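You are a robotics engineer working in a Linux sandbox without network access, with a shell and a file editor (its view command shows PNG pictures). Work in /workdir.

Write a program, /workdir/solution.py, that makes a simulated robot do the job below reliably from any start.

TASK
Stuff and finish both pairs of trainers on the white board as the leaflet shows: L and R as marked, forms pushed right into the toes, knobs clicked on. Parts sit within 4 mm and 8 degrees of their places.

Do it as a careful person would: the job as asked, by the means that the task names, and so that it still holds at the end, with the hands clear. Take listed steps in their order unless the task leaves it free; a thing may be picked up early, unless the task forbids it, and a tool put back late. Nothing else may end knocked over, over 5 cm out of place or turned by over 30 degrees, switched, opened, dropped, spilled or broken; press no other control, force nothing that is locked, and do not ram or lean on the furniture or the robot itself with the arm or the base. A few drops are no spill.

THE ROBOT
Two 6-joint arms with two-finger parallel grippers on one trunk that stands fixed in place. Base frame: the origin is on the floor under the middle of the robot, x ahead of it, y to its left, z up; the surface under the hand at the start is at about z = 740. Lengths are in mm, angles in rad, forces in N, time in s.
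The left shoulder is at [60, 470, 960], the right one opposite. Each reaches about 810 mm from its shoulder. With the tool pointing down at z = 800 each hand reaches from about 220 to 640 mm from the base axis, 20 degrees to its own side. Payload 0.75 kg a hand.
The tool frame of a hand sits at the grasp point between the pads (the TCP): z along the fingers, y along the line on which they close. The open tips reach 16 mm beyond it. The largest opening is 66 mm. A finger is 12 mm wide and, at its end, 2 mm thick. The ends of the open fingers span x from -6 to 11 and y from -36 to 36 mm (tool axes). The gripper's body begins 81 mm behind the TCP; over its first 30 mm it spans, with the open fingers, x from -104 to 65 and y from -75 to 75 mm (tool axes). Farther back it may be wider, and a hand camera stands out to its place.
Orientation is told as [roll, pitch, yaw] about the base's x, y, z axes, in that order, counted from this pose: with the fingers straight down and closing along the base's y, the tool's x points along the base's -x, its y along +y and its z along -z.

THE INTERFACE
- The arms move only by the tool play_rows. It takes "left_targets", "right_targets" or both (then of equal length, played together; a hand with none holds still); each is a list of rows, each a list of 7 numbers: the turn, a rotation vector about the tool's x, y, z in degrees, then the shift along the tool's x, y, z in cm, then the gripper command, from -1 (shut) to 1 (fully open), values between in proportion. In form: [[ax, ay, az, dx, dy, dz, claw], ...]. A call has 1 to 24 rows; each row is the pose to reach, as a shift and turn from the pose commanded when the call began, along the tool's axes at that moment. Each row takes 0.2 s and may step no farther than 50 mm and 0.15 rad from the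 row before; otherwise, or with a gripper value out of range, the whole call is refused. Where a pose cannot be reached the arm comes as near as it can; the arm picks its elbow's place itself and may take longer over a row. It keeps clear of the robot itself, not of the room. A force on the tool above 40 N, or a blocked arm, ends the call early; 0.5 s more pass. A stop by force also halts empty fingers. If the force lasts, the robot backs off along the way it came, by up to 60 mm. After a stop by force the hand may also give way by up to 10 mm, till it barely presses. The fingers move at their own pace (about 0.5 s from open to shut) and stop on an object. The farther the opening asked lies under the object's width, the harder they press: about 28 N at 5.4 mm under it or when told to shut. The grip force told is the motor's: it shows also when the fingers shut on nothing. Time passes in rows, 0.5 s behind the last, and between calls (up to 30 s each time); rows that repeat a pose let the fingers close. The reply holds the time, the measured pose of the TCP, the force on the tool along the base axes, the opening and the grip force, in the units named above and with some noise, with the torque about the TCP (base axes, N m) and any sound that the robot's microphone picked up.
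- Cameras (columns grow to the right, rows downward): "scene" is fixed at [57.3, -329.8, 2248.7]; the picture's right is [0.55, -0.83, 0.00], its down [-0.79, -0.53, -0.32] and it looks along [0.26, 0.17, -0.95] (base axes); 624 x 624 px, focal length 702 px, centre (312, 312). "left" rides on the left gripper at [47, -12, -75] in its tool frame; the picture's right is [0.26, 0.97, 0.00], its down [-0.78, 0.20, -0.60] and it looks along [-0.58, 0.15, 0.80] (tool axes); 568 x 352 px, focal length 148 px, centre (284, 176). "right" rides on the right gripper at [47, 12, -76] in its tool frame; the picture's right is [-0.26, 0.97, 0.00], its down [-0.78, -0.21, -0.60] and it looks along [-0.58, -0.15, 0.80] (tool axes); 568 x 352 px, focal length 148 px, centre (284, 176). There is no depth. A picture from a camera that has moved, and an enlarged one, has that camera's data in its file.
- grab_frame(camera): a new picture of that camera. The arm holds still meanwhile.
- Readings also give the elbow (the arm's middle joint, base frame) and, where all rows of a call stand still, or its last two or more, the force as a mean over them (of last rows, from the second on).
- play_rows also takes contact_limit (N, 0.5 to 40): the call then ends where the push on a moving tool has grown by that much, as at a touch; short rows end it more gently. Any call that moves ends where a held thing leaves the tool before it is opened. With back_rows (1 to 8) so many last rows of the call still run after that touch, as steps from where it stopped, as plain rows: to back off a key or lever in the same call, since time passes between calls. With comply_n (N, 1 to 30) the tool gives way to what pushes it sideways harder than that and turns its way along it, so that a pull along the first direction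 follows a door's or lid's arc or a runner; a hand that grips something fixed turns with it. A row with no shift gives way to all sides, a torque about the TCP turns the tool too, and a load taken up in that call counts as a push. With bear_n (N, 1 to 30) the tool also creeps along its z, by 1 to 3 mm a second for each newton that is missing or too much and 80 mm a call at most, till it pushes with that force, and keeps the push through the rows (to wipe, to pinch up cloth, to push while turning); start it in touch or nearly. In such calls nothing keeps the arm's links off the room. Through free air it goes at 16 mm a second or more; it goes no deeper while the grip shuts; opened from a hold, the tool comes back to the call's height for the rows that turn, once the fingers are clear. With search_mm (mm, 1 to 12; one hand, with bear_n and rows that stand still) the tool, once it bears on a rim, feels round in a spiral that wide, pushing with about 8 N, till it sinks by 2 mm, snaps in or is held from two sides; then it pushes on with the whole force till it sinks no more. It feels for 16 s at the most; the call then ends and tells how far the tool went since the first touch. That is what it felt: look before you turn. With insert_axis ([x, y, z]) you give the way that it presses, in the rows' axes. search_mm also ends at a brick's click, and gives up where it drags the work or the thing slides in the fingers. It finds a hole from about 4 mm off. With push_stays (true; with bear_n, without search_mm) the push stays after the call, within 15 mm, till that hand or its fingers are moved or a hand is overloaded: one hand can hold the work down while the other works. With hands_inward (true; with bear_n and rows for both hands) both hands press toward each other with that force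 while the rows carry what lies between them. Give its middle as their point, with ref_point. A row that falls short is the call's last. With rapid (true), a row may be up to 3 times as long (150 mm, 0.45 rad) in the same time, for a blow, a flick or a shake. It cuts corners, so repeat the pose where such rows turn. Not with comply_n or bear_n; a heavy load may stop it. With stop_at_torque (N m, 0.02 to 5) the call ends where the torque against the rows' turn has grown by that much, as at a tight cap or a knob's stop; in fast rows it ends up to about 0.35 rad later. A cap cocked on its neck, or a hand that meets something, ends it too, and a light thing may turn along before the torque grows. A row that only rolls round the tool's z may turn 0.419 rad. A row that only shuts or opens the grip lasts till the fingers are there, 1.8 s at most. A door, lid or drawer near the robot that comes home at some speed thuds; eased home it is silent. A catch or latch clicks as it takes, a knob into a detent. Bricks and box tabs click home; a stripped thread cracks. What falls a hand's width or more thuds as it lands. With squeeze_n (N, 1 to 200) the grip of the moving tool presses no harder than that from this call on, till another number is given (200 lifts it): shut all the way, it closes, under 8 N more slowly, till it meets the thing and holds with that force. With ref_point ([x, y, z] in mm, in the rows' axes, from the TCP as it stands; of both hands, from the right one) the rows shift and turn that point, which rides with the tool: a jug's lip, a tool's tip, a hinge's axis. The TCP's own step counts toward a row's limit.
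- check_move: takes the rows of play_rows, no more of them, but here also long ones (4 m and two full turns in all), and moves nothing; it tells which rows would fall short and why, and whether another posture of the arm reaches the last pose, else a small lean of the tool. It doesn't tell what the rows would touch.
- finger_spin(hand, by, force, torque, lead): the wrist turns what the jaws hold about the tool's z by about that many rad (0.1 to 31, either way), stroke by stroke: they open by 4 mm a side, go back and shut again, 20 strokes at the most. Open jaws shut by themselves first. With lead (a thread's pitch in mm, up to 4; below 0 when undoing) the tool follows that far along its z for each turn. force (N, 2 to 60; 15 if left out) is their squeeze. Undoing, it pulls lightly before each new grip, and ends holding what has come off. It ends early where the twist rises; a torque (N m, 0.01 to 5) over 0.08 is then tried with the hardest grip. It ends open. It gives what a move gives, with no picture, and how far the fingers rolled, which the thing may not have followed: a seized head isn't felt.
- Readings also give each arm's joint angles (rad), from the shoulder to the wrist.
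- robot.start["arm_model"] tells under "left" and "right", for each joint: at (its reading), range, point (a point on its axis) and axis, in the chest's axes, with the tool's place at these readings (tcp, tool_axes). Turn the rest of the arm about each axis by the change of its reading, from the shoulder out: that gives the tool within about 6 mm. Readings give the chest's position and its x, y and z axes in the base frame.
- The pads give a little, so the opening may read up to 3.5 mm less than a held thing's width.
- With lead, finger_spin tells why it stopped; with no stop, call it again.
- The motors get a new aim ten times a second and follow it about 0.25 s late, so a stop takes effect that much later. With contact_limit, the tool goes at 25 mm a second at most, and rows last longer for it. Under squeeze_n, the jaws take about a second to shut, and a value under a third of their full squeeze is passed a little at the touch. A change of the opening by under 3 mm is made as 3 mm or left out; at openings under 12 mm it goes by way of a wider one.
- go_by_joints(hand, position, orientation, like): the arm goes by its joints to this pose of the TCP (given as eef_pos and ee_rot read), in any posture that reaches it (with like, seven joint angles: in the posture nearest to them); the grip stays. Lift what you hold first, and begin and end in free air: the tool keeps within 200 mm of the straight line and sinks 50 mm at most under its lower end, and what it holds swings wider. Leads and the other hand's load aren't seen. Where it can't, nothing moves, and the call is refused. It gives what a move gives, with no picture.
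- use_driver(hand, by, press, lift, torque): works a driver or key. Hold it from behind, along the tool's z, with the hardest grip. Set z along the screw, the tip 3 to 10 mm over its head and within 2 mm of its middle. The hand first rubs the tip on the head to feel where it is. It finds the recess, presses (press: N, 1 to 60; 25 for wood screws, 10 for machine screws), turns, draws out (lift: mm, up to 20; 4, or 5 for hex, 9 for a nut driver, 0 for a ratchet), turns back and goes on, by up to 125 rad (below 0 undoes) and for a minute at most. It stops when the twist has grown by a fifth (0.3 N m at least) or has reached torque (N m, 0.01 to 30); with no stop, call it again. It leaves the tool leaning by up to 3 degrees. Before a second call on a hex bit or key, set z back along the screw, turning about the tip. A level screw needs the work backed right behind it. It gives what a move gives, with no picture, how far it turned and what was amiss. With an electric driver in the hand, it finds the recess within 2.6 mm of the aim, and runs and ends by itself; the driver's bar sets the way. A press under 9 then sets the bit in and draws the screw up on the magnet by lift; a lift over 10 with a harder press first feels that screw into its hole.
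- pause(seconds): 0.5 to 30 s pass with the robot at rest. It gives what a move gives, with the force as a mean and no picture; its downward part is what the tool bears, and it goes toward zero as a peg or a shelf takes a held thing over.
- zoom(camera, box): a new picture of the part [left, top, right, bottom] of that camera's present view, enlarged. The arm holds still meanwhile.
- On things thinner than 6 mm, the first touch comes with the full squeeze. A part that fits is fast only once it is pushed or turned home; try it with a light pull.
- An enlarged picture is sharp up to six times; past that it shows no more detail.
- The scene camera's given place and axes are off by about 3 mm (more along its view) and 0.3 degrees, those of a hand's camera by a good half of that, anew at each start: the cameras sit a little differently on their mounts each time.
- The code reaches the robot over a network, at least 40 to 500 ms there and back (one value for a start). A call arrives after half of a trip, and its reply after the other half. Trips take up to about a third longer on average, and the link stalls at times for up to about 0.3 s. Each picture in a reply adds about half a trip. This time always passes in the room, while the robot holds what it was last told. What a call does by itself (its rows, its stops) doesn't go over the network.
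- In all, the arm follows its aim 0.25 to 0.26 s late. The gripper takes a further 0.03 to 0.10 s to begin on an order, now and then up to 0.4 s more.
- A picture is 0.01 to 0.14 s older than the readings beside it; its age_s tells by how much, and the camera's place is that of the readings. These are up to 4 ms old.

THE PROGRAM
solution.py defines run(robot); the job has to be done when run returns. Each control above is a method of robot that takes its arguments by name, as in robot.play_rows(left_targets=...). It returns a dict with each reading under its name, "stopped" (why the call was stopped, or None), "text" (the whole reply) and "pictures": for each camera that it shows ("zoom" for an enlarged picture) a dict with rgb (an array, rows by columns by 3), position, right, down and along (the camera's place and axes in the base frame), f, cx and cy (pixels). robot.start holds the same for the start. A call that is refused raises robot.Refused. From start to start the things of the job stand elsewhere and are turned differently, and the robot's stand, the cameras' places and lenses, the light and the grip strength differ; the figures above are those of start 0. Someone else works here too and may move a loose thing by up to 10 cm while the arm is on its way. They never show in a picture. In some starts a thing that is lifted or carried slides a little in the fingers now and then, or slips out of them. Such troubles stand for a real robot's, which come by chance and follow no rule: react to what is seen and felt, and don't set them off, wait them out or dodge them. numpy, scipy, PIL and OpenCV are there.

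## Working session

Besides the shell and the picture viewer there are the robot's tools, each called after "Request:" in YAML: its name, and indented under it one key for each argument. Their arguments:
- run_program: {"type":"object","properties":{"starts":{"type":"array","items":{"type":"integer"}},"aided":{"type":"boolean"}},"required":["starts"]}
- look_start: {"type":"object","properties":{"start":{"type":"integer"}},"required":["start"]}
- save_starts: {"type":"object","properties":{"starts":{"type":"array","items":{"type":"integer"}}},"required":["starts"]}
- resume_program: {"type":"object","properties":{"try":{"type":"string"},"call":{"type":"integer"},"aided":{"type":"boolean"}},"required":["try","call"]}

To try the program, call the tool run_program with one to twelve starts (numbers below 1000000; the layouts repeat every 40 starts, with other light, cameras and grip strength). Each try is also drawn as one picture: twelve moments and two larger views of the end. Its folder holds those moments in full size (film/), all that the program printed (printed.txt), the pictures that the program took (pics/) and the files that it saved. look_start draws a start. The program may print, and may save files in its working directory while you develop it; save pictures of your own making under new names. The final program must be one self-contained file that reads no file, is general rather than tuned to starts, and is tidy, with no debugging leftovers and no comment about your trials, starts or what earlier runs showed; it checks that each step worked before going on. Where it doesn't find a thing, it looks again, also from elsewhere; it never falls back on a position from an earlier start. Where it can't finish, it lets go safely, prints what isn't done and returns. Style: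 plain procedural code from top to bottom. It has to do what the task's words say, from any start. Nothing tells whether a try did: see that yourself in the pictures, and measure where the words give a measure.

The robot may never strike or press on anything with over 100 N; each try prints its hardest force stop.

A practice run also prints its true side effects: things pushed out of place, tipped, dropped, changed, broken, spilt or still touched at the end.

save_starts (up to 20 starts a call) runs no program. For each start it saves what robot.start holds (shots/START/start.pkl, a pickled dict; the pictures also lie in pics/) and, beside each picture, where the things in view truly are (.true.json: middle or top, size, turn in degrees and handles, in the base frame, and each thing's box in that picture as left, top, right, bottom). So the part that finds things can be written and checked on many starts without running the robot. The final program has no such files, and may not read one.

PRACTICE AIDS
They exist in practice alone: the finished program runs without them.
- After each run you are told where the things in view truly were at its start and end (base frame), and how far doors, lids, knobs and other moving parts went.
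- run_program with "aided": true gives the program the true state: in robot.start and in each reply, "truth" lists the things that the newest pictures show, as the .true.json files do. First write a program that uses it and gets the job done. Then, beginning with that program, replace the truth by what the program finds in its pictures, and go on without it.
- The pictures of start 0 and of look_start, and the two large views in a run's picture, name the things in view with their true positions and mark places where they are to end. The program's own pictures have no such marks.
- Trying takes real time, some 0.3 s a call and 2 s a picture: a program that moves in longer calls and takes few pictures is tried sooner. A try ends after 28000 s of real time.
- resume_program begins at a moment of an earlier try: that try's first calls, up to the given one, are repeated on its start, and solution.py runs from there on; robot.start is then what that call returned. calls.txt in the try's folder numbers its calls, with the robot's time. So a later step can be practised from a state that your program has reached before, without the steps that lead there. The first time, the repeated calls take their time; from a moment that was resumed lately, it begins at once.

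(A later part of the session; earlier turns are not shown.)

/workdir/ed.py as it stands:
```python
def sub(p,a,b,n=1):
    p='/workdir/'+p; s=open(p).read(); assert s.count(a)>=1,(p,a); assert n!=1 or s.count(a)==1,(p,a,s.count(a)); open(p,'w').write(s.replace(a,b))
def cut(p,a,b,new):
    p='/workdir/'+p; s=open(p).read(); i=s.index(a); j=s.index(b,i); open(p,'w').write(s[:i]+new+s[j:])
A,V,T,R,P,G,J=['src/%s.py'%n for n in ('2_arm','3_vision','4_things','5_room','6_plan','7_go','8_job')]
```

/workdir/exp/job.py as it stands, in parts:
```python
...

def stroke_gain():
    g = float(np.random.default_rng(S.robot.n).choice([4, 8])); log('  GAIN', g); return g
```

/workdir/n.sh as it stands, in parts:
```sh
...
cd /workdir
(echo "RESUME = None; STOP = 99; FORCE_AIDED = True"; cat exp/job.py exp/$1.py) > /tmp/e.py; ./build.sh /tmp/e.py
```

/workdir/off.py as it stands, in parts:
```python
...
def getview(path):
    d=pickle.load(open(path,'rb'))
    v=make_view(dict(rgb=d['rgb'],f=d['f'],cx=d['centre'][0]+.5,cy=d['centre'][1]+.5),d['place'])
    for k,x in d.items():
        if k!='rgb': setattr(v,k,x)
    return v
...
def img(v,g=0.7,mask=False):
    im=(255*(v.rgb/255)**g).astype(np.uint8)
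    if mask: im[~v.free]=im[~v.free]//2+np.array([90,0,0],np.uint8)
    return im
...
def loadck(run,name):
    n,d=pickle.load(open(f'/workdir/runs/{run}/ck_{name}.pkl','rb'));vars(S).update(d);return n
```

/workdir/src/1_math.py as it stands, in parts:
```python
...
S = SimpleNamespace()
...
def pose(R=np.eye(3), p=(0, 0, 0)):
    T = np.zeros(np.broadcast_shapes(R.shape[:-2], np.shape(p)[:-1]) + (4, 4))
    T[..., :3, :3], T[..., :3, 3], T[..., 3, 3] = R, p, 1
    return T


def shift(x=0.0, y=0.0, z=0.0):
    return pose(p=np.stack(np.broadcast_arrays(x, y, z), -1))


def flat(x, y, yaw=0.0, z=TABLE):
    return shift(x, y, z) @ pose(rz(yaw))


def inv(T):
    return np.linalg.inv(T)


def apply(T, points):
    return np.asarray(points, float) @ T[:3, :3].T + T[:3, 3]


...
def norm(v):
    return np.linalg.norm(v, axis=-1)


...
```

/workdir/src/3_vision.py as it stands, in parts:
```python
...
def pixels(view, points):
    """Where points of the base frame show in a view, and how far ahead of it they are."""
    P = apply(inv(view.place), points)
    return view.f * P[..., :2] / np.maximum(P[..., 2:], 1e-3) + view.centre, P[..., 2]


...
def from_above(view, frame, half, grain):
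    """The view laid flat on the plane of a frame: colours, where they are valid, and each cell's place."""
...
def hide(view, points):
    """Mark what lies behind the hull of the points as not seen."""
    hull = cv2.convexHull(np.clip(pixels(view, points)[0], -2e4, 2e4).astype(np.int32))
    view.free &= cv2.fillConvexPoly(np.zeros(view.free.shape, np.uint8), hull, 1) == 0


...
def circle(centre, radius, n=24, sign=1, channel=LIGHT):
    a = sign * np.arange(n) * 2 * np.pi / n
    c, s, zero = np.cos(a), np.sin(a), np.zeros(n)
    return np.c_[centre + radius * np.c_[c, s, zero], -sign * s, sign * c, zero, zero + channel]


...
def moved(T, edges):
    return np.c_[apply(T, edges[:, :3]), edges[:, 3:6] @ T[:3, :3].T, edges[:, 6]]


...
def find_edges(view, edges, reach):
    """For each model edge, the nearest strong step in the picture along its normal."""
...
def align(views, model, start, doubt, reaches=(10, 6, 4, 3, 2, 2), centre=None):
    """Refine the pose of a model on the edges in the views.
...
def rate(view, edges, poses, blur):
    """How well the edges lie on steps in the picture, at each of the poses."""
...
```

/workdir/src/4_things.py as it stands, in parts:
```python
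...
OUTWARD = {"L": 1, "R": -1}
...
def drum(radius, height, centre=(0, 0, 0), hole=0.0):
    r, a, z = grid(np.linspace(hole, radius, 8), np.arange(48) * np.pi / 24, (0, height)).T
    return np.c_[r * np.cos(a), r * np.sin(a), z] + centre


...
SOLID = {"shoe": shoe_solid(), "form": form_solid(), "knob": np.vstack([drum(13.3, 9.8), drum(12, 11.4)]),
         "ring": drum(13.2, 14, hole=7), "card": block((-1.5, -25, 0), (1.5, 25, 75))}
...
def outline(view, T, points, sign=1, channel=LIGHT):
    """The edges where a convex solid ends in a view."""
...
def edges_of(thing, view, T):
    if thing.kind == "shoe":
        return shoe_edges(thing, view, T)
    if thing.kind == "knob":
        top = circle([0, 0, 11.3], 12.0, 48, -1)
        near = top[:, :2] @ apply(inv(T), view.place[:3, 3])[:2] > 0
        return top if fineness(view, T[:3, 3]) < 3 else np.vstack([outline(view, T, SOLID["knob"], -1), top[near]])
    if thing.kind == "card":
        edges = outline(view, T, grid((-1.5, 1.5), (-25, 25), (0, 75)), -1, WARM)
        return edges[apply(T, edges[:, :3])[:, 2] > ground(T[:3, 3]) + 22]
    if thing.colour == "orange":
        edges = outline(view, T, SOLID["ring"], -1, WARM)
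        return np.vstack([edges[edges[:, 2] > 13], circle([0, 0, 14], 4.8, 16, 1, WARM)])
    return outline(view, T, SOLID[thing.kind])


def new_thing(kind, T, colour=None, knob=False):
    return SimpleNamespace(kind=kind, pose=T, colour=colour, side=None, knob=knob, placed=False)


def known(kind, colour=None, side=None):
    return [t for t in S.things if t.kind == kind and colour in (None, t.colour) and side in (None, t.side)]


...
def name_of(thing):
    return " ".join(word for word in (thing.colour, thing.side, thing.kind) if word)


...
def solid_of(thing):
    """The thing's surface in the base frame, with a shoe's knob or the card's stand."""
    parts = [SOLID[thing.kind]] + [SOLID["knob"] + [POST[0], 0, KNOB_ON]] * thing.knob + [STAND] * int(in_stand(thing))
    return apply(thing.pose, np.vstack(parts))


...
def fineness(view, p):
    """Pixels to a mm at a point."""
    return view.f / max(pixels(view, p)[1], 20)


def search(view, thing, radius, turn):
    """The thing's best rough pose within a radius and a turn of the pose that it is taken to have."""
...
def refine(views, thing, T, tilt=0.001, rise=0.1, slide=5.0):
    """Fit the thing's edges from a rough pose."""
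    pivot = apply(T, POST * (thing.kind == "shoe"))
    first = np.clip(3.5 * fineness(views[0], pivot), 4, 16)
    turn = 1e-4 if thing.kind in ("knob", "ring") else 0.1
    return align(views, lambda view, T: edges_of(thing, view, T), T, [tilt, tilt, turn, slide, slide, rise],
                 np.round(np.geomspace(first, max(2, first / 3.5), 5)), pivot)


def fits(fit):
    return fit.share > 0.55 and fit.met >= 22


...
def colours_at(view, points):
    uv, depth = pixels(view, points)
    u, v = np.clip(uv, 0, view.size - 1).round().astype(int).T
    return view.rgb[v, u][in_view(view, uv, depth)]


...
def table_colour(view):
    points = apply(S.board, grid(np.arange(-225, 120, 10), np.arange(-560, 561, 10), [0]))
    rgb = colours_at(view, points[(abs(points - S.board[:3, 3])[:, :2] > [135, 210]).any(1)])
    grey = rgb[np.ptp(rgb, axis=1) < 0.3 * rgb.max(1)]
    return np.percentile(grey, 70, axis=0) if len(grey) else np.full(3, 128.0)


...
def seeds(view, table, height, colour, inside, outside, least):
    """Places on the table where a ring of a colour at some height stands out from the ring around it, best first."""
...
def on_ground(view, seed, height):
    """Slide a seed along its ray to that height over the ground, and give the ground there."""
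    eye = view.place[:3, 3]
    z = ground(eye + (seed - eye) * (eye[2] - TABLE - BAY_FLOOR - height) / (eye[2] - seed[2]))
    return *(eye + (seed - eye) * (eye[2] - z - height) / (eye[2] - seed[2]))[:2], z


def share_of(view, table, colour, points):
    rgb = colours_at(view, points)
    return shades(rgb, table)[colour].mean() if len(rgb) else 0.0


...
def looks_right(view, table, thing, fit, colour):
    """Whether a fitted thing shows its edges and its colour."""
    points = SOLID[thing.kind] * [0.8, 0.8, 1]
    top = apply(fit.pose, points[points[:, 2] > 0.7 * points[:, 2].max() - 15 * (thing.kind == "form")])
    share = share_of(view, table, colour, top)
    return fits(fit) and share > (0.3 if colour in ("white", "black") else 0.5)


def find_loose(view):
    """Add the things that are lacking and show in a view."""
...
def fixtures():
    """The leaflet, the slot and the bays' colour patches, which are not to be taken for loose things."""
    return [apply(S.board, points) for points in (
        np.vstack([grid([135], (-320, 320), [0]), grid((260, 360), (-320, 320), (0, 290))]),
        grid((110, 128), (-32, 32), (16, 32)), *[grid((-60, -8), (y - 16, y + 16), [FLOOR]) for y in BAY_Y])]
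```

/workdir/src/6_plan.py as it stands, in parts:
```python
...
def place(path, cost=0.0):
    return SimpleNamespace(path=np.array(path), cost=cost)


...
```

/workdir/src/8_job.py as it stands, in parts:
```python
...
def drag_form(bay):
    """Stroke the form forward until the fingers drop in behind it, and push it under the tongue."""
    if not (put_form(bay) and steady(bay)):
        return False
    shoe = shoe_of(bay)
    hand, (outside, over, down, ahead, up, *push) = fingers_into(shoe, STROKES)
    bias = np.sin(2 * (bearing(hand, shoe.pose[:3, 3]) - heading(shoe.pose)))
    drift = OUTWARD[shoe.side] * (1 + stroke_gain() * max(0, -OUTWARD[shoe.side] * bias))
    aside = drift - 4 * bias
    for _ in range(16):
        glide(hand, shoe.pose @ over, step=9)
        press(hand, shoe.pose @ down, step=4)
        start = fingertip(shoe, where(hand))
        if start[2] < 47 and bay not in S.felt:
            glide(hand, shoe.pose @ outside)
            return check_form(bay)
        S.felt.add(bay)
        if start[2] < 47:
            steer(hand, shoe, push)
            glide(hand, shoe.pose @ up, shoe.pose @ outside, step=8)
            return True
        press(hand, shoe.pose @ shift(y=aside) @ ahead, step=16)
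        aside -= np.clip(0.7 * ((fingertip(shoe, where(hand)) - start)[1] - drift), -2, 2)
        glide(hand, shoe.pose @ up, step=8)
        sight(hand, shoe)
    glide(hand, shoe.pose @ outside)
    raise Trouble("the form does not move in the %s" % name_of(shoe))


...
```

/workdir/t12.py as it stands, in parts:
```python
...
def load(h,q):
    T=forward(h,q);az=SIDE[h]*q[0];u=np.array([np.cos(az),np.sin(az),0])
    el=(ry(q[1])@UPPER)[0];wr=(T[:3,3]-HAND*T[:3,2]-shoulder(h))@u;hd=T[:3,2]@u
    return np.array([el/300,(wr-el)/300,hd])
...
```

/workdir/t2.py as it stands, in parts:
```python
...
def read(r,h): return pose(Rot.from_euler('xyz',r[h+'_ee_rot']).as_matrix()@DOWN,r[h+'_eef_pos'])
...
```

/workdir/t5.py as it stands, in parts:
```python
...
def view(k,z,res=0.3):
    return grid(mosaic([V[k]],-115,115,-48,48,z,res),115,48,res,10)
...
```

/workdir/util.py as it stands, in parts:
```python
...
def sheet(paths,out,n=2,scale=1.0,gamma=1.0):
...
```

```bash
cd /workdir; grep -v "lookout\|fingers" runs/078_start203/log.txt | sed -n '/STEP 26/,$p' | cut -c1-260 | head -70; grep -n -B8 -A6 "passed its limit" runs/078_start203/log.txt | cut -c1-250
```

```text
[1006] STEP 26 click_knob (0,) cpu 70
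[1006]  leg knob cost 3.2 left 5 to (45.1 151.0 77.2 @-30.5) 
[1011]   sight knob True 71/88 (-163.5 185.2 0.0 @-0.4) moved [0.7 0.1] truth-me [ 0.  -0.1  0.2] tilt 0/0
[1020]   held width 25.5 q [ 0.57  0.96  0.77 -0.05  0.92  0.02] truth-me [-0.5 -0.7 -0.3] tilt 1/0
[1021]   sight black L shoe True 109/126 (4.4 151.3 8.0 @-0.4) moved [ 0.7 -0.2] truth-me [ 0.8 -1.3  0. ] yaw 0.0 tilt 0/0
[1026]   seek aside [0. 0.] lag 0.3
[1027]   in width 25.5 q [ 0.57  0.99  0.81 -0.07  0.83  0.02] truth-me [-1.  -0.  -0.3] tilt 1/0
[1030]   let go dp [ 7.5 -2.6  0.3] dr [-1.3 -2.4 -0.7] 25.5
[1033]   AFTER shoe (6.2 150.0 8.0 @-1.4) tilt 0 form [46.1 -3.9 35. ] yaw -4 tilt 0
[1033] CHECKPOINT 27 call 1033 clock 1896.4
[1033] STEP 27 seat_shoe (0,) cpu 72
[1033]  leg black L shoe cost 3.3 left 225 to (3.3 150.0 8.0 @-0.0) 
[1035]   sight black L shoe True 102/119 (5.7 151.2 8.0 @-1.3) moved [ 1.3 -0. ] truth-me [ 0.5 -1.3 -0. ] yaw -0.1 tilt 0/0
[1049]   let go dp [-0.6 -0.4  0.1] dr [ 0.3  0.3 -0.3] 25.5
[1051]  leg black L shoe cost 3.3 left 225 to (3.3 150.0 8.0 @-0.0) 
[1053]   sight black L shoe True 103/116 (1.9 150.3 8.0 @-0.1) moved [-1.4  0.3] truth-me [ 1.3 -2.3  0. ] yaw -0.3 tilt 0/0
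[1053] CHECKPOINT 28 call 1053 clock 1923.4
[1053] STEP 28 click_knob (1,) cpu 72
[1053]  leg knob cost 4.3 left 18 to (44.0 49.9 77.2 @-60.1) 
[1055]   sight knob True 71/88 (-207.0 55.4 0.0 @-0.4) moved [0.4 0.1] truth-me [-0.4  0.   0.2] tilt 0/0
[1063]   held width 25.8 q [ 0.66  1.09  0.61  0.14  0.65 -0.25] truth-me [ 0.1  0.  -1. ] tilt 1/0
[1064]   sight black R shoe True 108/127 (3.2 49.0 8.0 @-0.0) moved [ 0.6 -0.9] truth-me [ 0.4 -0.  -0. ] yaw -0.4 tilt 0/0
[1066]   seek aside [0. 0.] lag 0.4
[1067]   in width 25.8 q [ 0.66  1.13  0.65  0.15  0.59 -0.26] truth-me [-0.3 -1.1 -0.3] tilt 1/0
[1071]   let go dp [ 7.7 -2.4 -1.4] dr [-1.9 -1.9  0.6] 25.8
[1074]   AFTER shoe (5.6 50.0 8.0 @-3.4) tilt 0 form [44.  1. 35.] yaw 3 tilt 0
[1074] CHECKPOINT 29 call 1074 clock 1962.1
[1074] STEP 29 seat_shoe (1,) cpu 74
[1074]  leg black R shoe cost 5.1 left 229 to (3.3 50.0 8.0 @-0.0) 
[1076]   sight black R shoe True 68/82 (4.8 50.2 8.0 @-2.3) moved [1.6 1.1] truth-me [ 0.7 -0.2  0. ] yaw -1.1 tilt 0/0
[1076] CHECKPOINT 30 call 1076 clock 1964.3
[1076] STEP 30 click_knob (2,) cpu 74
[1076]  leg knob cost 3.4 right 16 to (44.8 -50.1 77.2 @15.0) 
[1082]   sight knob True 68/88 (-155.0 13.8 0.0 @-0.4) moved [ 0.4 -0.1] truth-me [-0.7  0.3  0.2] tilt 0/0
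[1090]   held width 25.8 q [0.58 0.94 0.83 0.   0.77 0.04] truth-me [-1.1 -2.1 -0.8] tilt 1/0
[1091]   sight orange L shoe True 101/121 (3.7 -49.7 8.0 @0.2) moved [0.2 0.5] truth-me [-0.8 -2.3  0. ] yaw -0.6 tilt 0/0
[1097]   seek aside [0. 0.] lag 0.0
[1098]   in width 25.8 q [0.58 0.97 0.87 0.01 0.68 0.03] truth-me [-0.8 -2.  -0. ] tilt 0/0
[1102]   let go dp [ 7.5  1.8 -1.6] dr [ 1.1 -2.9 -0.1] 25.8
[1105]   AFTER shoe (4.9 -51.0 8.0 @1.6) tilt 0 form [44.  -0.2 35. ] yaw 2 tilt 0
[1105] CHECKPOINT 31 call 1105 clock 2019.5
[1105] STEP 31 seat_shoe (2,) cpu 74
[1105]  leg orange L shoe cost 3.3 right 26 to (3.3 -50.0 8.0 @-0.0) 
[1107]   sight orange L shoe True 96/112 (5.2 -49.3 8.0 @1.3) moved [1.6 0.3] truth-me [-0.4 -1.7  0. ] yaw 0.3 tilt 0/0
[1118]   let go dp [ 0.   0.5 -0.7] dr [ 0.3 -0.  -0.1] 25.8
[1120]  leg orange L shoe cost 3.3 right 26 to (3.3 -50.0 8.0 @-0.0) 
[1122]   sight orange L shoe True 94/104 (3.2 -50.1 8.0 @0.9) moved [-0.1 -0.1] truth-me [-0.4 -1.9 -0. ] yaw -0.3 tilt 0/0
[1122] CHECKPOINT 32 call 1122 clock 2043.7
[1122] STEP 32 click_knob (3,) cpu 75
[1122] Trouble: the knob is not to be seen
[1122] RECOVER
[1188] survey False (-584.8 30.5 -740.0 @-0.4) black_L_shoe(1.9 150.3 8.0 @-0.1) black_R_shoe(4.8 50.2 8.0 @-2.3) orange_L_shoe(3.2 -50.1 8.0 @0.9) orange_R_shoe(3.2 -151.3 8.0 @1.2) card(-173.8 -159.8 5.0 @-94.8) orange_ring(-201.1 -44.6 0.0 @-0.4) black_ring
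[1188] Trouble: the knob is not to be seen
[1188] RECOVER
[1218] survey True (-584.8 30.5 -740.0 @-0.4)  off [-1.78  7.51  0.  ]
[1218]  leg knob cost 4.0 right 8 to (44.6 -150.5 77.2 @1.2) 
[1222]   sight knob False 18/88 (-124.2 44.5 16.0 @-0.4) moved [0. 0.] truth-me [-22.3  54.3 -15.8] tilt 0/0
[1222] Trouble: the knob is not where it was
[1222] RECOVER
[1291] survey False (-584.8 30.5 -740.0 @-0.4) black_L_shoe(1.9 150.3 8.0 @-0.1) black_R_shoe(4.8 50.2 8.0 @-2.3) orange_L_shoe(3.2 -50.1 8.0 @0.9) orange_R_shoe(3.2 -151.3 8.0 @1.2) card(-173.8 -159.8 5.0 @-94.8) orange_ring(-201.1 -44.6 0.0 @-0.4) black_ring
[1291] Trouble: the knob is not to be seen
[1291] RECOVER
[1358] survey False (-584.8 30.5 -740.0 @-0.4) black_L_shoe(1.9 150.3 8.0 @-0.1) black_R_shoe(4.8 50.2 8.0 @-2.3) orange_L_shoe(3.2 -50.1 8.0 @0.9) orange_R_shoe(3.2 -151.3 8.0 @1.2) card(-173.8 -159.8 5.0 @-94.8) orange_ring(-201.1 -44.6 0.0 @-0.4) black_ring
[1358] Trouble: the knob is not to be seen
[1359]   AFTER shoe (2.2 -152.0 8.0 @0.6) tilt 0 form [46.   0.9 35. ] yaw 1 tilt 0
[1359] FAILED at 32 a knob on the orange R trainer
[1361] END black L shoe shoe (3.2 148.0 8.0 @-0.4) tilt 0 form [46.  -1.7 35. ] yaw -4 tilt 0
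[1361] END black R shoe shoe (5.6 50.0 8.0 @-3.4) tilt 0 form [44.  1. 35.] yaw 3 tilt 0
[1361] END orange L shoe shoe (2.9 -52.0 8.0 @0.6) tilt 0 form [44.   0.5 35. ] yaw 3 tilt 0
[1361] END orange R shoe shoe (2.2 -152.0 8.0 @0.6) tilt 0 form [46.   0.9 35. ] yaw 1 tilt 0
78-[271]   held width 18.5 q [0.58 0.91 0.8  0.01 0.82 0.03] truth-me [ 1.  -2.7  0.5] yaw 0.6 tilt 1/0
79-[276]   let go dp [ 0.1 -0.2 -0.6] dr [ 0.1 -0.2  0.4] 18.5
80-[278]  leg orange L shoe cost 3.3 right 26 to (3.3 -50.0 8.0 @-0.0) 
81-[280]   sight orange L shoe True 102/119 (3.2 -51.0 8.0 @0.9) moved [-0.1 -1. ] truth-me [-0.3 -2.   0. ] yaw -0.3 tilt 0/0
82-[280] CHECKPOINT 05 call 280 clock 550.4
83-[280] STEP 5 seat_shoe (3,) cpu 20
84-[280]  leg orange R shoe cost 3.5 right 55 to (3.3 -150.0 8.0 @-0.0) 
85-[282]   sight orange R shoe True 118/144 (88.8 -479.3 -0.0 @-168.9) moved [0.4 0.2] truth-me [-3.9 -2.3  0. ] yaw -0.5 tilt 0/0
86:[286] Trouble: the right arm was stopped: stopped in row 1 (right hand): the force on the tool passed its limit at 40 N (the readings are from after the stop); the commanded pose is now the measured one
87-[286] RECOVER right dp [-0.3  0.4  0.5] dr [-0.1 -0.1  0.3]
88-[294]   let go dp [0.2 0.9 0.4] dr [0.1 0.1 0.1] 18.5
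89-[307] lookout [555.01 -26.71 740.  ] True
90-[312] lookout [554.12 103.28 740.  ] True
91-[315] lookout [ 416.78 -287.66  740.  ] True
92-[317] lookout [ 417.67 -417.66  740.  ] True
```

```bash
cd /workdir; python3 - <<'E'
exec(open('/workdir/ed.py').read())
sub(J,"OUTWARD[shoe.side] * (1 + stroke_gain() * max(0, -OUTWARD[shoe.side] * bias))","OUTWARD[shoe.side] * np.clip(5 - 6 * OUTWARD[shoe.side] * bias, 1, 9)")
s=open('exp/job.py').read(); open('exp/job.py','w').write(s[:s.index('\ndef stroke_gain')])
E
grep "survey\|RECOVER\|lookout" runs/078_start203/log.txt | cut -c1-420 | head -50; ls runs/078_start203 | grep "table"; cat sh.py
```

```text
[36] RECOVER
[46] lookout [ 416.78 -287.66  740.  ] True
[48] lookout [ 417.67 -417.66  740.  ] True
[51] lookout [412.36 362.32 740.  ] True
[54] lookout [ 415.9  -157.66  740.  ] True
[56] lookout [ 556.78 -286.71  740.  ] True
[59] lookout [415.01 -27.67 740.  ] True
[61] lookout [413.24 232.33 740.  ] True
[63] lookout [414.13 102.33 740.  ] True
[65] lookout [411.47 492.32 740.  ] True
[68] lookout [ 418.55 -547.65  740.  ] True
[68] lookout [673.23 234.1  740.  ] False
[71] lookout [553.24 233.28 740.  ] True
[74] lookout [ 676.77 -285.89  740.  ] True
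[76] lookout [ 678.55 -545.88  740.  ] True
[79] lookout [671.46 494.09 740.  ] True
[82] lookout [ 558.55 -546.7   740.  ] True
[84] lookout [555.01 -26.71 740.  ] True
[87] lookout [551.47 493.27 740.  ] True
[89] lookout [554.12 103.28 740.  ] True
[92] lookout [ 555.89 -156.71  740.  ] True
[95] lookout [552.35 363.28 740.  ] True
[98] lookout [ 557.66 -416.7   740.  ] True
[98] lookout [675.  -25.9 740. ] False
[98] lookout [674.12 104.1  740.  ] False
[98] lookout [ 675.89 -155.89  740.  ] False
[100] lookout [ 677.66 -415.89  740.  ] True
[103] lookout [672.35 364.09 740.  ] True
[104] survey False (-584.8 30.5 -740.0 @-0.4) black_L_shoe(3.6 -268.0 -0.1 @27.1) black_R_shoe(138.5 470.7 0.4 @138.2) orange_L_shoe(70.2 268.0 0.3 @169.1) orange_R_shoe(88.5 -479.6 0.2 @-168.7) card(-173.8 -159.8 5.0 @-94.8) form(-115.0 321.8 -0.0 @-63.4) form(-177.6 -414.7 -0.0 @93.9) form(-93.4 459.0 0.0 @-141.4) form(-179.9 -261.2 -0.0 @109.2) orange_ring(-201.1 -44.6 0.0 @-0.4) black_ring(-163.9 -99.5 0.0 @-0.4)
[286] RECOVER right dp [-0.3  0.4  0.5] dr [-0.1 -0.1  0.3]
[307] lookout [555.01 -26.71 740.  ] True
[312] lookout [554.12 103.28 740.  ] True
[315] lookout [ 416.78 -287.66  740.  ] True
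[317] lookout [ 417.67 -417.66  740.  ] True
[320] lookout [412.36 362.32 740.  ] True
[323] lookout [ 415.9  -157.66  740.  ] True
[326] lookout [415.01 -27.67 740.  ] True
[328] lookout [413.24 232.33 740.  ] True
[328] lookout [675.  -25.9 740. ] False
[330] lookout [414.13 102.33 740.  ] True
[332] lookout [411.47 492.32 740.  ] True
[335] lookout [ 418.55 -547.65  740.  ] True
[335] lookout [674.12 104.1  740.  ] False
[337] lookout [ 555.89 -156.71  740.  ] True
[339] lookout [ 678.55 -545.88  740.  ] True
[341] lookout [ 558.55 -546.7   740.  ] True
[344] lookout [551.47 493.27 740.  ] True
[346] lookout [552.35 363.28 740.  ] True
[348] lookout [553.24 233.28 740.  ] True
[351] lookout [ 557.66 -416.7   740.  ] True
v0044_table.pkl
v0304_table.pkl
v1131_table.pkl
v1196_table.pkl
v1231_table.pkl
v1299_table.pkl
"python3 sh.py cols scale RUN/vNNNN ... : sheet of kept views"
exec(open('/workdir/off.py').read())
ims=[]
for a in sys.argv[3:]:
  for p in sorted(glob.glob(f'/workdir/runs/{a}*.pkl')):
    v=getview(p); im=img(v,.6,mask='-m' in a)
    if im.shape[0]>400: im=cv2.resize(im,(568,568),interpolation=cv2.INTER_AREA)[108:460]
    ims.append(cv2.putText(im.copy(),p.split('/')[-2][4:]+' '+p.split('/')[-1][1:-4],(4,16),0,.55,(255,255,0),1))
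util.sheet(ims,'/workdir/w/a.png',int(sys.argv[1]),float(sys.argv[2]))
```

```bash
cd /workdir; grep "survey" runs/078_start203/log.txt | sed 's/.*black_ring//' ; cat > t109.py <<'E'
from off import *
loadck('078_start203','01')
ims=[]
for p in ['v0044_table','v1131_table','v0063_lookout','v0059_lookout','v0089_lookout','v0061_lookout']:
    v=getview('runs/078_start203/%s.pkl'%p)
    rgb,valid,pts=from_above(v,S.board@shift(-150,70,11.5),(90,150),0.5)
    im=rgb.astype(np.uint8); im[~valid]//=2; ims.append(im)
    t=table_colour(v); print(p,t)
    for s in seeds(v,t,11.5,"white",(0,10),(14,16),0.06)[:12]:
        x,y,z=on_ground(v,s,11.5); th=new_thing('knob',flat(x,y,0,z)); fit=refine([v],th,search(v,th,4,0))
        if norm(s[:2]-[440,64])<15: print('  ',s,fit.met,fit.shown,looks_right(v,t,th,fit,'white'),fit.pose[:3,3])
util.sheet(ims,'/workdir/w/a.png',3,0.9)
E
python3 t109.py
```

```text
(-163.9 -99.5 0.0 @-0.4) knob(-155.4 13.9 0.0 @-0.4) knob(-164.3 185.1 0.0 @-0.4) knob(-207.4 55.3 0.0 @-0.4) off [-1.78  7.51  0.  ]
(-163.9 -99.5 0.0 @-0.4) knob(-155.4 13.9 0.0 @-0.4) knob(-164.3 185.1 0.0 @-0.4) knob(-207.4 55.3 0.0 @-0.4) off [-1.78  7.51  0.  ]
(-163.9 -99.5 0.0 @-0.4) off [-1.78  7.51  0.  ]
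[1218] survey True (-584.8 30.5 -740.0 @-0.4)  off [-1.78  7.51  0.  ]
(-163.9 -99.5 0.0 @-0.4) off [-1.78  7.51  0.  ]
(-163.9 -99.5 0.0 @-0.4) off [-1.78  7.51  0.  ]
v0044_table [140. 155. 159.]
   [436.34  71.48 751.5 ] 26 48 False [437.77  71.6  740.  ]
v1131_table [143. 159. 162.]
   [436.34  71.48 751.5 ] 22 48 False [435.78  71.94 740.  ]
v0063_lookout [124. 136. 134.]
   [436.34  71.48 751.5 ] 23 48 False [438.02  71.51 740.  ]
v0059_lookout [112. 121. 120.]
   [436.33  72.48 751.5 ] 26 48 False [437.54  71.73 740.  ]
v0089_lookout [108. 117. 117.]
v0061_lookout [118. 128. 127.]
```

View /workdir/w/a.png

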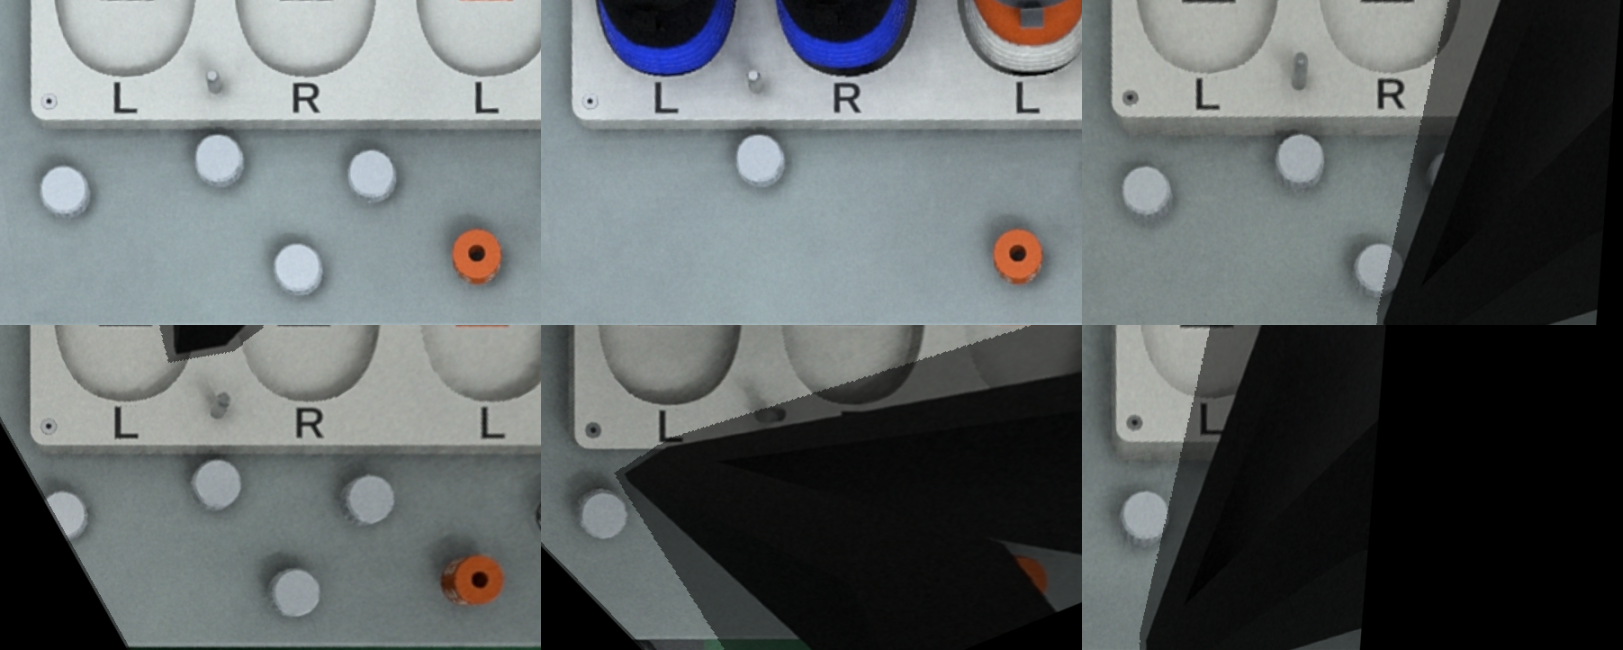

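```bash
cd /workdir; cat > t109.py <<'E'
from off import *
loadck('078_start203','01')
ims=[]
for p in ['v0044_table','v0059_lookout']:
    v=getview('runs/078_start203/%s.pkl'%p)
    t=table_colour(v); print(p,t)
    for s in seeds(v,t,11.5,"white",(0,10),(14,16),0.06)[:12]:
        x,y,z=on_ground(v,s,11.5); th=new_thing('knob',flat(x,y,0,z)); r=search(v,th,4,0); fit=refine([v],th,r)
        if s[0]<445 and 0<s[1]<170:
            print('  ',s,r[:3,3],fit.met,fit.shown,looks_right(v,t,th,fit,'white'),fit.pose[:3,3],fineness(v,s))
            c=pixels(v,s)[0].astype(int); k=8
            im=cv2.resize(img(v),None,fx=1,fy=1)[c[1]-24:c[1]+24,c[0]-24:c[0]+24]; im=cv2.resize(im,None,fx=k,fy=k,interpolation=cv2.INTER_CUBIC)
            e=moved(fit.pose,edges_of(th,v,fit.pose)); uv,n,w,vis=find_edges(v,e,2)
            for a,b,ww in zip(pixels(v,e[:,:3])[0],uv,w):
                cv2.circle(im,tuple(((a-c+24.5)*k).astype(int)),2,(255,0,0),-1); cv2.circle(im,tuple(((b-c+24.5)*k).astype(int)),2,(0,255,0) if ww>0 else (0,0,255),-1)
            ims.append(im)
util.sheet(ims,'/workdir/w/a.png',4,0.8)
E
python3 t109.py
```

```text
v0044_table [140. 155. 159.]
   [436.34  71.48 751.5 ] [436.34  71.48 740.  ] 26 48 False [437.77  71.6  740.  ] 1.3208829116044163
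   [417.76 156.36 751.5 ] [418.76 157.36 740.  ] 29 48 True [419.41 157.49 740.  ] 1.324286990558917
   [375.64  27.07 751.5 ] [375.64  27.07 740.  ] 28 48 True [377.24  27.31 740.  ] 1.3403661808739766
v0059_lookout [112. 121. 120.]
   [419.76 155.37 751.5 ] [418.76 156.37 740.  ] 25 29 True [419.2  157.71 740.  ] 1.3682930428899431Traceback (most recent call last):
  File "/workdir/t109.py", line 12, in <module>
    im=cv2.resize(img(v),None,fx=1,fy=1)[c[1]-24:c[1]+24,c[0]-24:c[0]+24]; im=cv2.resize(im,None,fx=k,fy=k,interpolation=cv2.INTER_CUBIC)
                                                                              ~~~~~~~~~~^^^^^^^^^^^^^^^^^^^^^^^^^^^^^^^^^^^^^^^^^^^^^^^^^
cv2.error: OpenCV(4.12.0) /io/opencv/modules/imgproc/src/resize.cpp:4208: error: (-215:Assertion failed) !ssize.empty() in function 'resize'
```

View /workdir/w/a.png

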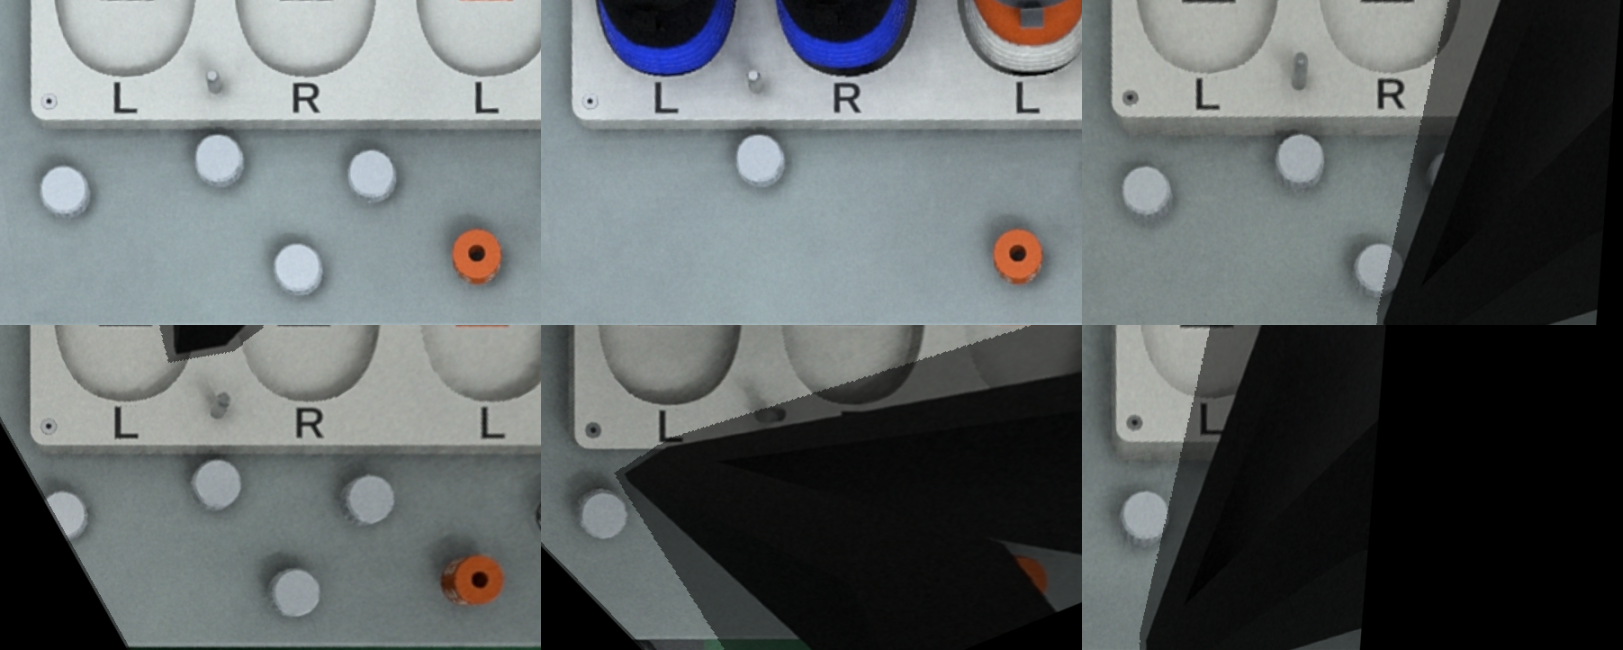

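```bash
cd /workdir; cat > t110.py <<'E'
from off import *
import re
RS=(12.0,12.3,12.6,12.9,13.2)
res={}
for d in sorted(glob.glob('runs/078_*'))+sorted(glob.glob('runs/075_*')):
    try: loadck(d[5:],'01')
    except Exception: continue
    ps=sorted(glob.glob(d+'/v*_table.pkl'))[:1]+[p for p in sorted(glob.glob(d+'/v*_lookout.pkl')) if int(p.split('/v')[1][:4])<100]
    for p in ps:
        v=getview(p); out=[]
        for th in known('knob'):
            row=[]
            for r in RS:
                e=circle([0,0,11.3],r,48,-1)
                f=align([v],lambda *_:e,th.pose,[.001,.001,1e-4,5,5,.1],np.round(np.geomspace(4.6,2,5)),th.pose[:3,3])
                row.append(f.share)
            if f.shown>40: out.append(row)
        if out:
            res.setdefault(p.split('_')[-1],[]).extend(out)
            if 'table' in p: print(p[5:17],np.min(out,0),'%.2f'%fineness(v,th.pose[:3,3]))
for k,x in res.items(): print(k,len(x),np.mean(x,0),np.min(x,0))
E
python3 t110.py
```

```text
078_start200 [0.81 0.83 0.52 0.4  0.31] 1.35
078_start201 [0.54 0.71 0.54 0.44 0.35] 1.40
078_start203 [0.56 0.6  0.67 0.62 0.62] 1.33
078_start204 [0.88 0.81 0.58 0.48 0.5 ] 1.39
078_start207 [0.77 0.77 0.71 0.46 0.46] 1.19
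078_start208 [0.77 0.75 0.58 0.48 0.4 ] 1.36
078_start211 [0.58 0.69 0.58 0.4  0.33] 1.38
078_start212 [0.46 0.67 0.56 0.4  0.38] 1.27
078_start213 [0.71 0.69 0.73 0.56 0.46] 1.27
078_start214 [0.65 0.65 0.62 0.48 0.35] 1.18
078_start215 [0.62 0.77 0.67 0.42 0.4 ] 1.42
075_start161 [0.75 0.79 0.62 0.4  0.33] 1.33
075_start162 [0.77 0.73 0.56 0.46 0.44] 1.36
075_start163 [0.79 0.71 0.52 0.54 0.62] 1.96
075_start165 [0.92 0.83 0.52 0.4  0.29] 1.39
075_start166 [0.73 0.75 0.65 0.44 0.4 ] 1.29
075_start169 [0.52 0.52 0.58 0.6  0.46] 1.46
075_start170 [0.69 0.75 0.69 0.48 0.46] 1.24
075_start172 [0.58 0.69 0.65 0.62 0.48] 1.45
075_start174 [0.69 0.73 0.62 0.58 0.48] 1.25
075_start176 [0.81 0.85 0.58 0.35 0.38] 1.26
075_start177 [0.73 0.65 0.65 0.54 0.54] 1.39
075_start178 [0.79 0.81 0.6  0.38 0.29] 1.34
table.pkl 90 [0.8  0.81 0.68 0.57 0.52] [0.46 0.52 0.52 0.35 0.29]
lookout.pkl 37 [0.62 0.67 0.68 0.7  0.64] [0.33 0.42 0.44 0.52 0.4 ]
```

```bash
cd /workdir; cat > t110.py <<'E'
from off import *
import re
rows=[]
for d in sorted(glob.glob('runs/078_*'))+sorted(glob.glob('runs/075_*')):
    cks=sorted((pickle.load(open(p,'rb'))[0],p) for p in glob.glob(d+'/ck_*.pkl'))
    for p in sorted(glob.glob(d+'/v*_table.pkl'))+sorted(glob.glob(d+'/v*_lookout.pkl'))[:25]:
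        v=getview(p); 
        if not v.truth: continue
        vars(S).update(pickle.load(open(max([cks[0]]+[c for c in cks if c[0]<=v.call])[1],'rb'))[1])
        t=table_colour(v)
        for th in S.things:
            if th.kind!='knob': hide(v,solid_of(th))
        for pts in fixtures(): hide(v,pts)
        K=[np.array(x['centre'])+S.off for x in v.truth if x['name'].endswith('knob')]+[k.pose[:3,3] for k in known('knob')]
        for s in seeds(v,t,11.5,"white",(0,10),(14,16),0.06):
            x,y,z=on_ground(v,s,11.5); th=new_thing('knob',flat(x,y,0,z)); r=search(v,th,4,0); fit=refine([v],th,r)
            true=any(norm(k[:2]-fit.pose[:2,3])<8 for k in K)
            row=[true,fineness(v,s),fit.shown,fit.share]
            for rad,last in ((12.3,2),(12.4,3),(12.4,4)):
                e=circle([0,0,11.3],rad,48,-1)
                f=align([v],lambda *_:e,r,[.001,.001,1e-4,5,5,.1],np.round(np.geomspace(4.6,last,5)),r[:3,3]); row.append(f.share)
            row.append(rate(v,e,f.pose[None],2)[0]*48/max(f.shown,1))
            top=apply(f.pose,drum(9,0)[::4]+[0,0,11.4]); c=colours_at(v,top); 
            row+= [share_of(v,t,'white',top), c[:,1].std()/c[:,1].mean() if len(c) else 1]
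            rows.append((row,p,apply(inv(S.board),s)))
pickle.dump(rows,open('w/knobs.pkl','wb'))
E
time python3 t110.py; cat > t111.py <<'E'
import pickle,numpy as np
np.set_printoptions(precision=2,suppress=True,linewidth=200)
rows=pickle.load(open('w/knobs.pkl','rb')); X=np.array([r[0] for r in rows],float)
ok=(X[:,2]>=40)&(X[:,1]<3)
for t in (1,0):
    Y=X[ok&(X[:,0]==t)]; print(t,len(Y)); print(np.percentile(Y,[0,2,10,50,90,98,100],axis=0))
for r in sorted([r for r,o in zip(rows,ok) if o and not r[0][0]],key=lambda r:-r[0][5])[:10]: print(np.array(r[0],float),r[1][5:],r[2])
for r in sorted([r for r,o in zip(rows,ok) if o and r[0][0]],key=lambda r:r[0][5])[:8]: print(np.array(r[0],float),r[1][5:],r[2])
E
python3 t111.py
```

```text
1 261
[[ 1.    1.11 40.    0.33  0.44  0.4   0.69 23.84  0.42  0.  ]
 [ 1.    1.17 48.    0.43  0.48  0.71  0.75 24.96  0.5   0.  ]
 [ 1.    1.21 48.    0.52  0.58  0.77  0.83 25.    0.55  0.01]
 [ 1.    1.32 48.    0.79  0.79  0.88  0.92 25.    0.59  0.01]
 [ 1.    1.48 48.    0.92  0.9   0.96  0.98 25.    0.66  0.02]
 [ 1.    1.98 48.    0.96  0.94  0.98  1.   25.    0.68  0.04]
 [ 1.    2.11 48.    0.98  0.98  1.    1.   26.32  0.75  0.06]]
0 893
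[[ 0.    0.83 40.    0.    0.    0.    0.   -4.22  0.23  0.  ]
 [ 0.    0.97 40.    0.    0.    0.    0.    0.05  0.32  0.01]
 [ 0.    1.01 41.    0.    0.    0.    0.    0.41  0.37  0.01]
 [ 0.    1.23 47.    0.2   0.19  0.25  0.29  6.62  0.52  0.03]
 [ 0.    1.42 48.    0.35  0.34  0.42  0.48 14.4   0.61  0.09]
 [ 0.    1.69 48.    0.42  0.42  0.5   0.56 16.31  0.68  0.22]
 [ 0.    2.06 48.    0.63  0.53  0.56  0.66 22.91  0.81  0.75]]
[ 0.    1.26 48.    0.5   0.53  0.56  0.6  21.72  0.45  0.66] 078_start219/v0116_table.pkl [ -72.  -203.    11.5]
[ 0.    1.27 48.    0.35  0.48  0.56  0.62 15.36  0.53  0.1 ] 075_start176/v0141_table.pkl [-114.   142.    11.5]
[ 0.    1.37 48.    0.31  0.42  0.54  0.62 17.59  0.56  0.02] 078_start204/v0971_table.pkl [-113.  -131.    11.5]
[ 0.    1.3  48.    0.31  0.4   0.54  0.54 15.41  0.48  0.1 ] 075_start166/v0838_table.pkl [-114.   -59.    11.5]
[ 0.    1.3  41.    0.39  0.28  0.54  0.42  8.37  0.58  0.06] 078_start207/v0044_table.pkl [ -50.  -125.    11.5]
[ 0.    1.23 47.    0.34  0.45  0.53  0.56 15.16  0.51  0.1 ] 075_start170/v0287_table.pkl [-114.   141.    11.5]
[ 0.    1.1  48.    0.35  0.38  0.52  0.52  8.46  0.57  0.05] 075_start172/v0211_lookout.pkl [ 100.  -152.    11.5]
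[ 0.    1.27 44.    0.39  0.28  0.52  0.46 11.94  0.52  0.07] 075_start176/v0141_table.pkl [-40.   75.   11.5]
[ 0.    1.31 48.    0.29  0.31  0.52  0.54 14.5   0.53  0.08] 078_start203/v0304_table.pkl [-112.   141.    11.5]
[ 0.    1.36 48.    0.35  0.4   0.52  0.65 14.67  0.55  0.1 ] 078_start208/v0311_table.pkl [-112.   -60.    11.5]
[ 1.    1.46 48.    0.35  0.46  0.4   0.75 25.    0.51  0.02] 075_start174/v0091_lookout.pkl [-143.   102.    11.5]
[ 1.    1.88 48.    0.83  0.75  0.71  0.81 25.    0.55  0.01] 075_start163/v0619_table.pkl [-156.    15.    11.5]
[ 1.    2.11 48.    0.88  0.75  0.71  0.79 25.    0.56  0.01] 075_start163/v0619_table.pkl [-165.   186.    11.5]
[ 1.    2.11 48.    0.9   0.69  0.71  0.69 25.    0.56  0.01] 075_start163/v0783_table.pkl [-165.   186.    11.5]
[ 1.    1.21 48.    0.5   0.5   0.71  0.85 25.    0.59  0.01] 075_start169/v0067_lookout.pkl [-144.    93.    11.5]
[ 1.    1.37 48.    0.5   0.5   0.71  0.79 25.    0.62  0.01] 075_start169/v0071_lookout.pkl [-143.    93.    11.5]
[ 1.    1.52 40.    0.47  0.56  0.71  0.76 23.98  0.43  0.02] 075_start172/v0253_lookout.pkl [-147.    41.    11.5]
[ 1.    1.32 48.    0.58  0.44  0.73  0.85 25.    0.56  0.01] 078_start203/v1299_table.pkl [-148.    99.    11.5]
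real	0m58.390s
user	0m53.503s
sys	0m5.485s
```

```bash
cd /workdir; python3 - <<'E'
exec(open('/workdir/ed.py').read())
sub(T,'''        top = circle([0, 0, 11.3], 12.0, 48, -1)
        near = top[:, :2] @ apply(inv(T), view.place[:3, 3])[:2] > 0
        return top if fineness(view, T[:3, 3]) < 3 else np.vstack([outline(view, T, SOLID["knob"], -1), top[near]])
''','''        if fineness(view, T[:3, 3]) < 3:
            return circle([0, 0, 11.3], 12.4, 48, -1)
        top = circle([0, 0, 11.3], 12.0, 48, -1)
        near = top[:, :2] @ apply(inv(T), view.place[:3, 3])[:2] > 0
        return np.vstack([outline(view, T, SOLID["knob"], -1), top[near]])
''')
sub(T,'''    turn = 1e-4 if thing.kind in ("knob", "ring") else 0.1
''','''    last = max(first / 3.5, 4 if thing.kind == "knob" else 2)
    turn = 1e-4 if thing.kind in ("knob", "ring") else 0.1
''')
sub(T,"np.geomspace(first, max(2, first / 3.5), 5)","np.geomspace(first, last, 5)")
sub(T,'''    return fits(fit) and share > (0.3 if colour in ("white", "black") else 0.5)
''','''    edges = edges_of(thing, view, fit.pose)
    contrast = rate(view, edges, fit.pose[None], 2)[0] * len(edges) / max(fit.shown, 1)
    return fits(fit) and share > (0.3 if colour in ("white", "black") else 0.5) and (colour != "white" or contrast > 19)
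''')
E
cat > t112.py <<'E'
from off import *
rows=[]; LR=looks_right
def looks_right(view,table,thing,fit,colour):
    ok=LR(view,table,thing,fit,colour)
    e=edges_of(thing,view,fit.pose); con=rate(view,e,fit.pose[None],2)[0]*len(e)/max(fit.shown,1)
    pts=SOLID[thing.kind]*[.8,.8,1]; top=apply(fit.pose,pts[pts[:,2]>0.7*pts[:,2].max()-15*(thing.kind=="form")])
    c=apply(fit.pose,[0,0,SOLID[thing.kind][:,2].max()/2])
    true=any(t['name'].endswith(thing.kind) and (thing.kind!='ring' or colour in t['name']) and norm(np.array(t['centre'])+S.off-c)<9 for t in TR)
    rows.append((thing.kind+colour,true,ok,fit.shown/len(e),fit.share,con,share_of(view,table,colour,top),P[5:],apply(inv(S.board),c).round(0)))
    return ok
for d in sorted(glob.glob('runs/078_*'))+sorted(glob.glob('runs/075_*'))+sorted(glob.glob('runs/072_*')):
    n=loadck(d[5:],'01'); ps=sorted(glob.glob(d+'/v*_table.pkl'))[:1]
    S0=list(S.things); TR=[dict(name=name_of(t),centre=apply(t.pose,[0,0,SOLID[t.kind][:,2].max()/2])-S.off) for t in S0]
    for P in ps+[p for p in sorted(glob.glob(d+'/v*_lookout.pkl')) if int(p.split('/v')[1][:4])<=n]:
        v=getview(P); TR+=v.truth or []; S.things=[]; find_loose(v)
        if 'table' in P: print(P[5:17],[len(known(k)) for k in ('shoe','form','knob','ring','card')],[len([t for t in S0 if t.kind==k]) for k in ('shoe','form','knob','ring','card')],flush=True)
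pickle.dump(rows,open('w/loose.pkl','wb'))
for k in sorted({r[0] for r in rows}):
    for t in (True,False):
        X=np.array([r[2:7] for r in rows if r[0]==k and r[1]==t and r[3]>.8],float)
        if len(X): print(k,t,len(X),'ok',X[:,0].sum(),'share',np.percentile(X[:,2],[0,5,50,95,100]),'con',np.percentile(X[:,3],[0,5,50,95,100]),'col',np.percentile(X[:,4],[0,5,50,95,100]))
for r in rows:
    if r[1]!=r[2] and (r[2] or r[3]>.8): print(r)
E
time python3 t112.py 2>&1 | cut -c1-220
```

```text
078_start200 [4, 4, 4, 2, 1] [4, 4, 4, 2, 1]
078_start201 [4, 4, 4, 2, 1] [4, 4, 4, 2, 1]
078_start203 [4, 4, 4, 2, 1] [4, 4, 3, 2, 1]
078_start204 [4, 4, 4, 2, 1] [4, 4, 4, 2, 1]
078_start207 [4, 4, 4, 2, 1] [4, 4, 4, 2, 1]
078_start208 [4, 4, 4, 2, 1] [4, 4, 4, 2, 1]
078_start211 [4, 4, 4, 2, 1] [4, 4, 4, 2, 1]
078_start212 [4, 4, 4, 2, 1] [4, 4, 4, 2, 1]
078_start213 [4, 4, 4, 2, 1] [4, 4, 4, 2, 1]
078_start214 [4, 4, 4, 2, 1] [4, 4, 4, 2, 1]
078_start215 [4, 4, 4, 2, 1] [4, 4, 4, 2, 1]
078_start219 [4, 2, 0, 0, 0] [4, 4, 4, 2, 1]
075_start161 [4, 4, 4, 2, 1] [4, 4, 4, 2, 1]
075_start162 [4, 4, 4, 2, 1] [4, 4, 4, 2, 1]
075_start163 [3, 4, 4, 2, 1] [4, 4, 4, 2, 1]
075_start165 [4, 4, 4, 2, 1] [4, 4, 4, 2, 1]
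075_start166 [4, 4, 4, 2, 1] [4, 4, 4, 2, 1]
075_start169 [4, 4, 4, 2, 1] [4, 4, 4, 2, 1]
075_start170 [4, 4, 4, 2, 1] [4, 4, 4, 2, 1]
075_start172 [4, 4, 4, 2, 1] [4, 4, 4, 2, 1]
075_start174 [4, 4, 4, 2, 1] [4, 4, 3, 2, 1]
075_start176 [4, 4, 4, 2, 1] [4, 4, 4, 2, 1]
075_start177 [4, 4, 4, 2, 1] [4, 4, 4, 2, 1]
075_start178 [4, 4, 4, 2, 1] [4, 4, 4, 2, 1]
072_start120 [4, 4, 4, 2, 1] [4, 4, 4, 2, 1]
072_start122 [4, 4, 4, 2, 1] [4, 4, 4, 2, 1]
072_start123 [4, 4, 4, 2, 1] [4, 4, 4, 2, 1]
072_start124 [4, 4, 4, 2, 1] [4, 4, 4, 2, 1]
072_start127 [4, 4, 4, 2, 1] [4, 4, 4, 2, 1]
072_start128 [4, 4, 4, 2, 1] [4, 4, 4, 2, 1]
072_start131 [4, 4, 4, 2, 1] [4, 4, 4, 2, 1]
072_start132 [4, 4, 4, 2, 1] [4, 4, 4, 2, 1]
072_start133 [4, 4, 4, 2, 1] [4, 4, 4, 2, 1]
072_start135 [4, 4, 4, 2, 1] [4, 4, 4, 2, 1]
072_start138 [4, 4, 4, 2, 1] [4, 4, 4, 2, 1]
072_start139 [4, 3, 4, 2, 1] [4, 4, 4, 2, 1]
real	5m11.923s
user	5m1.777s
sys	0m13.458s
```

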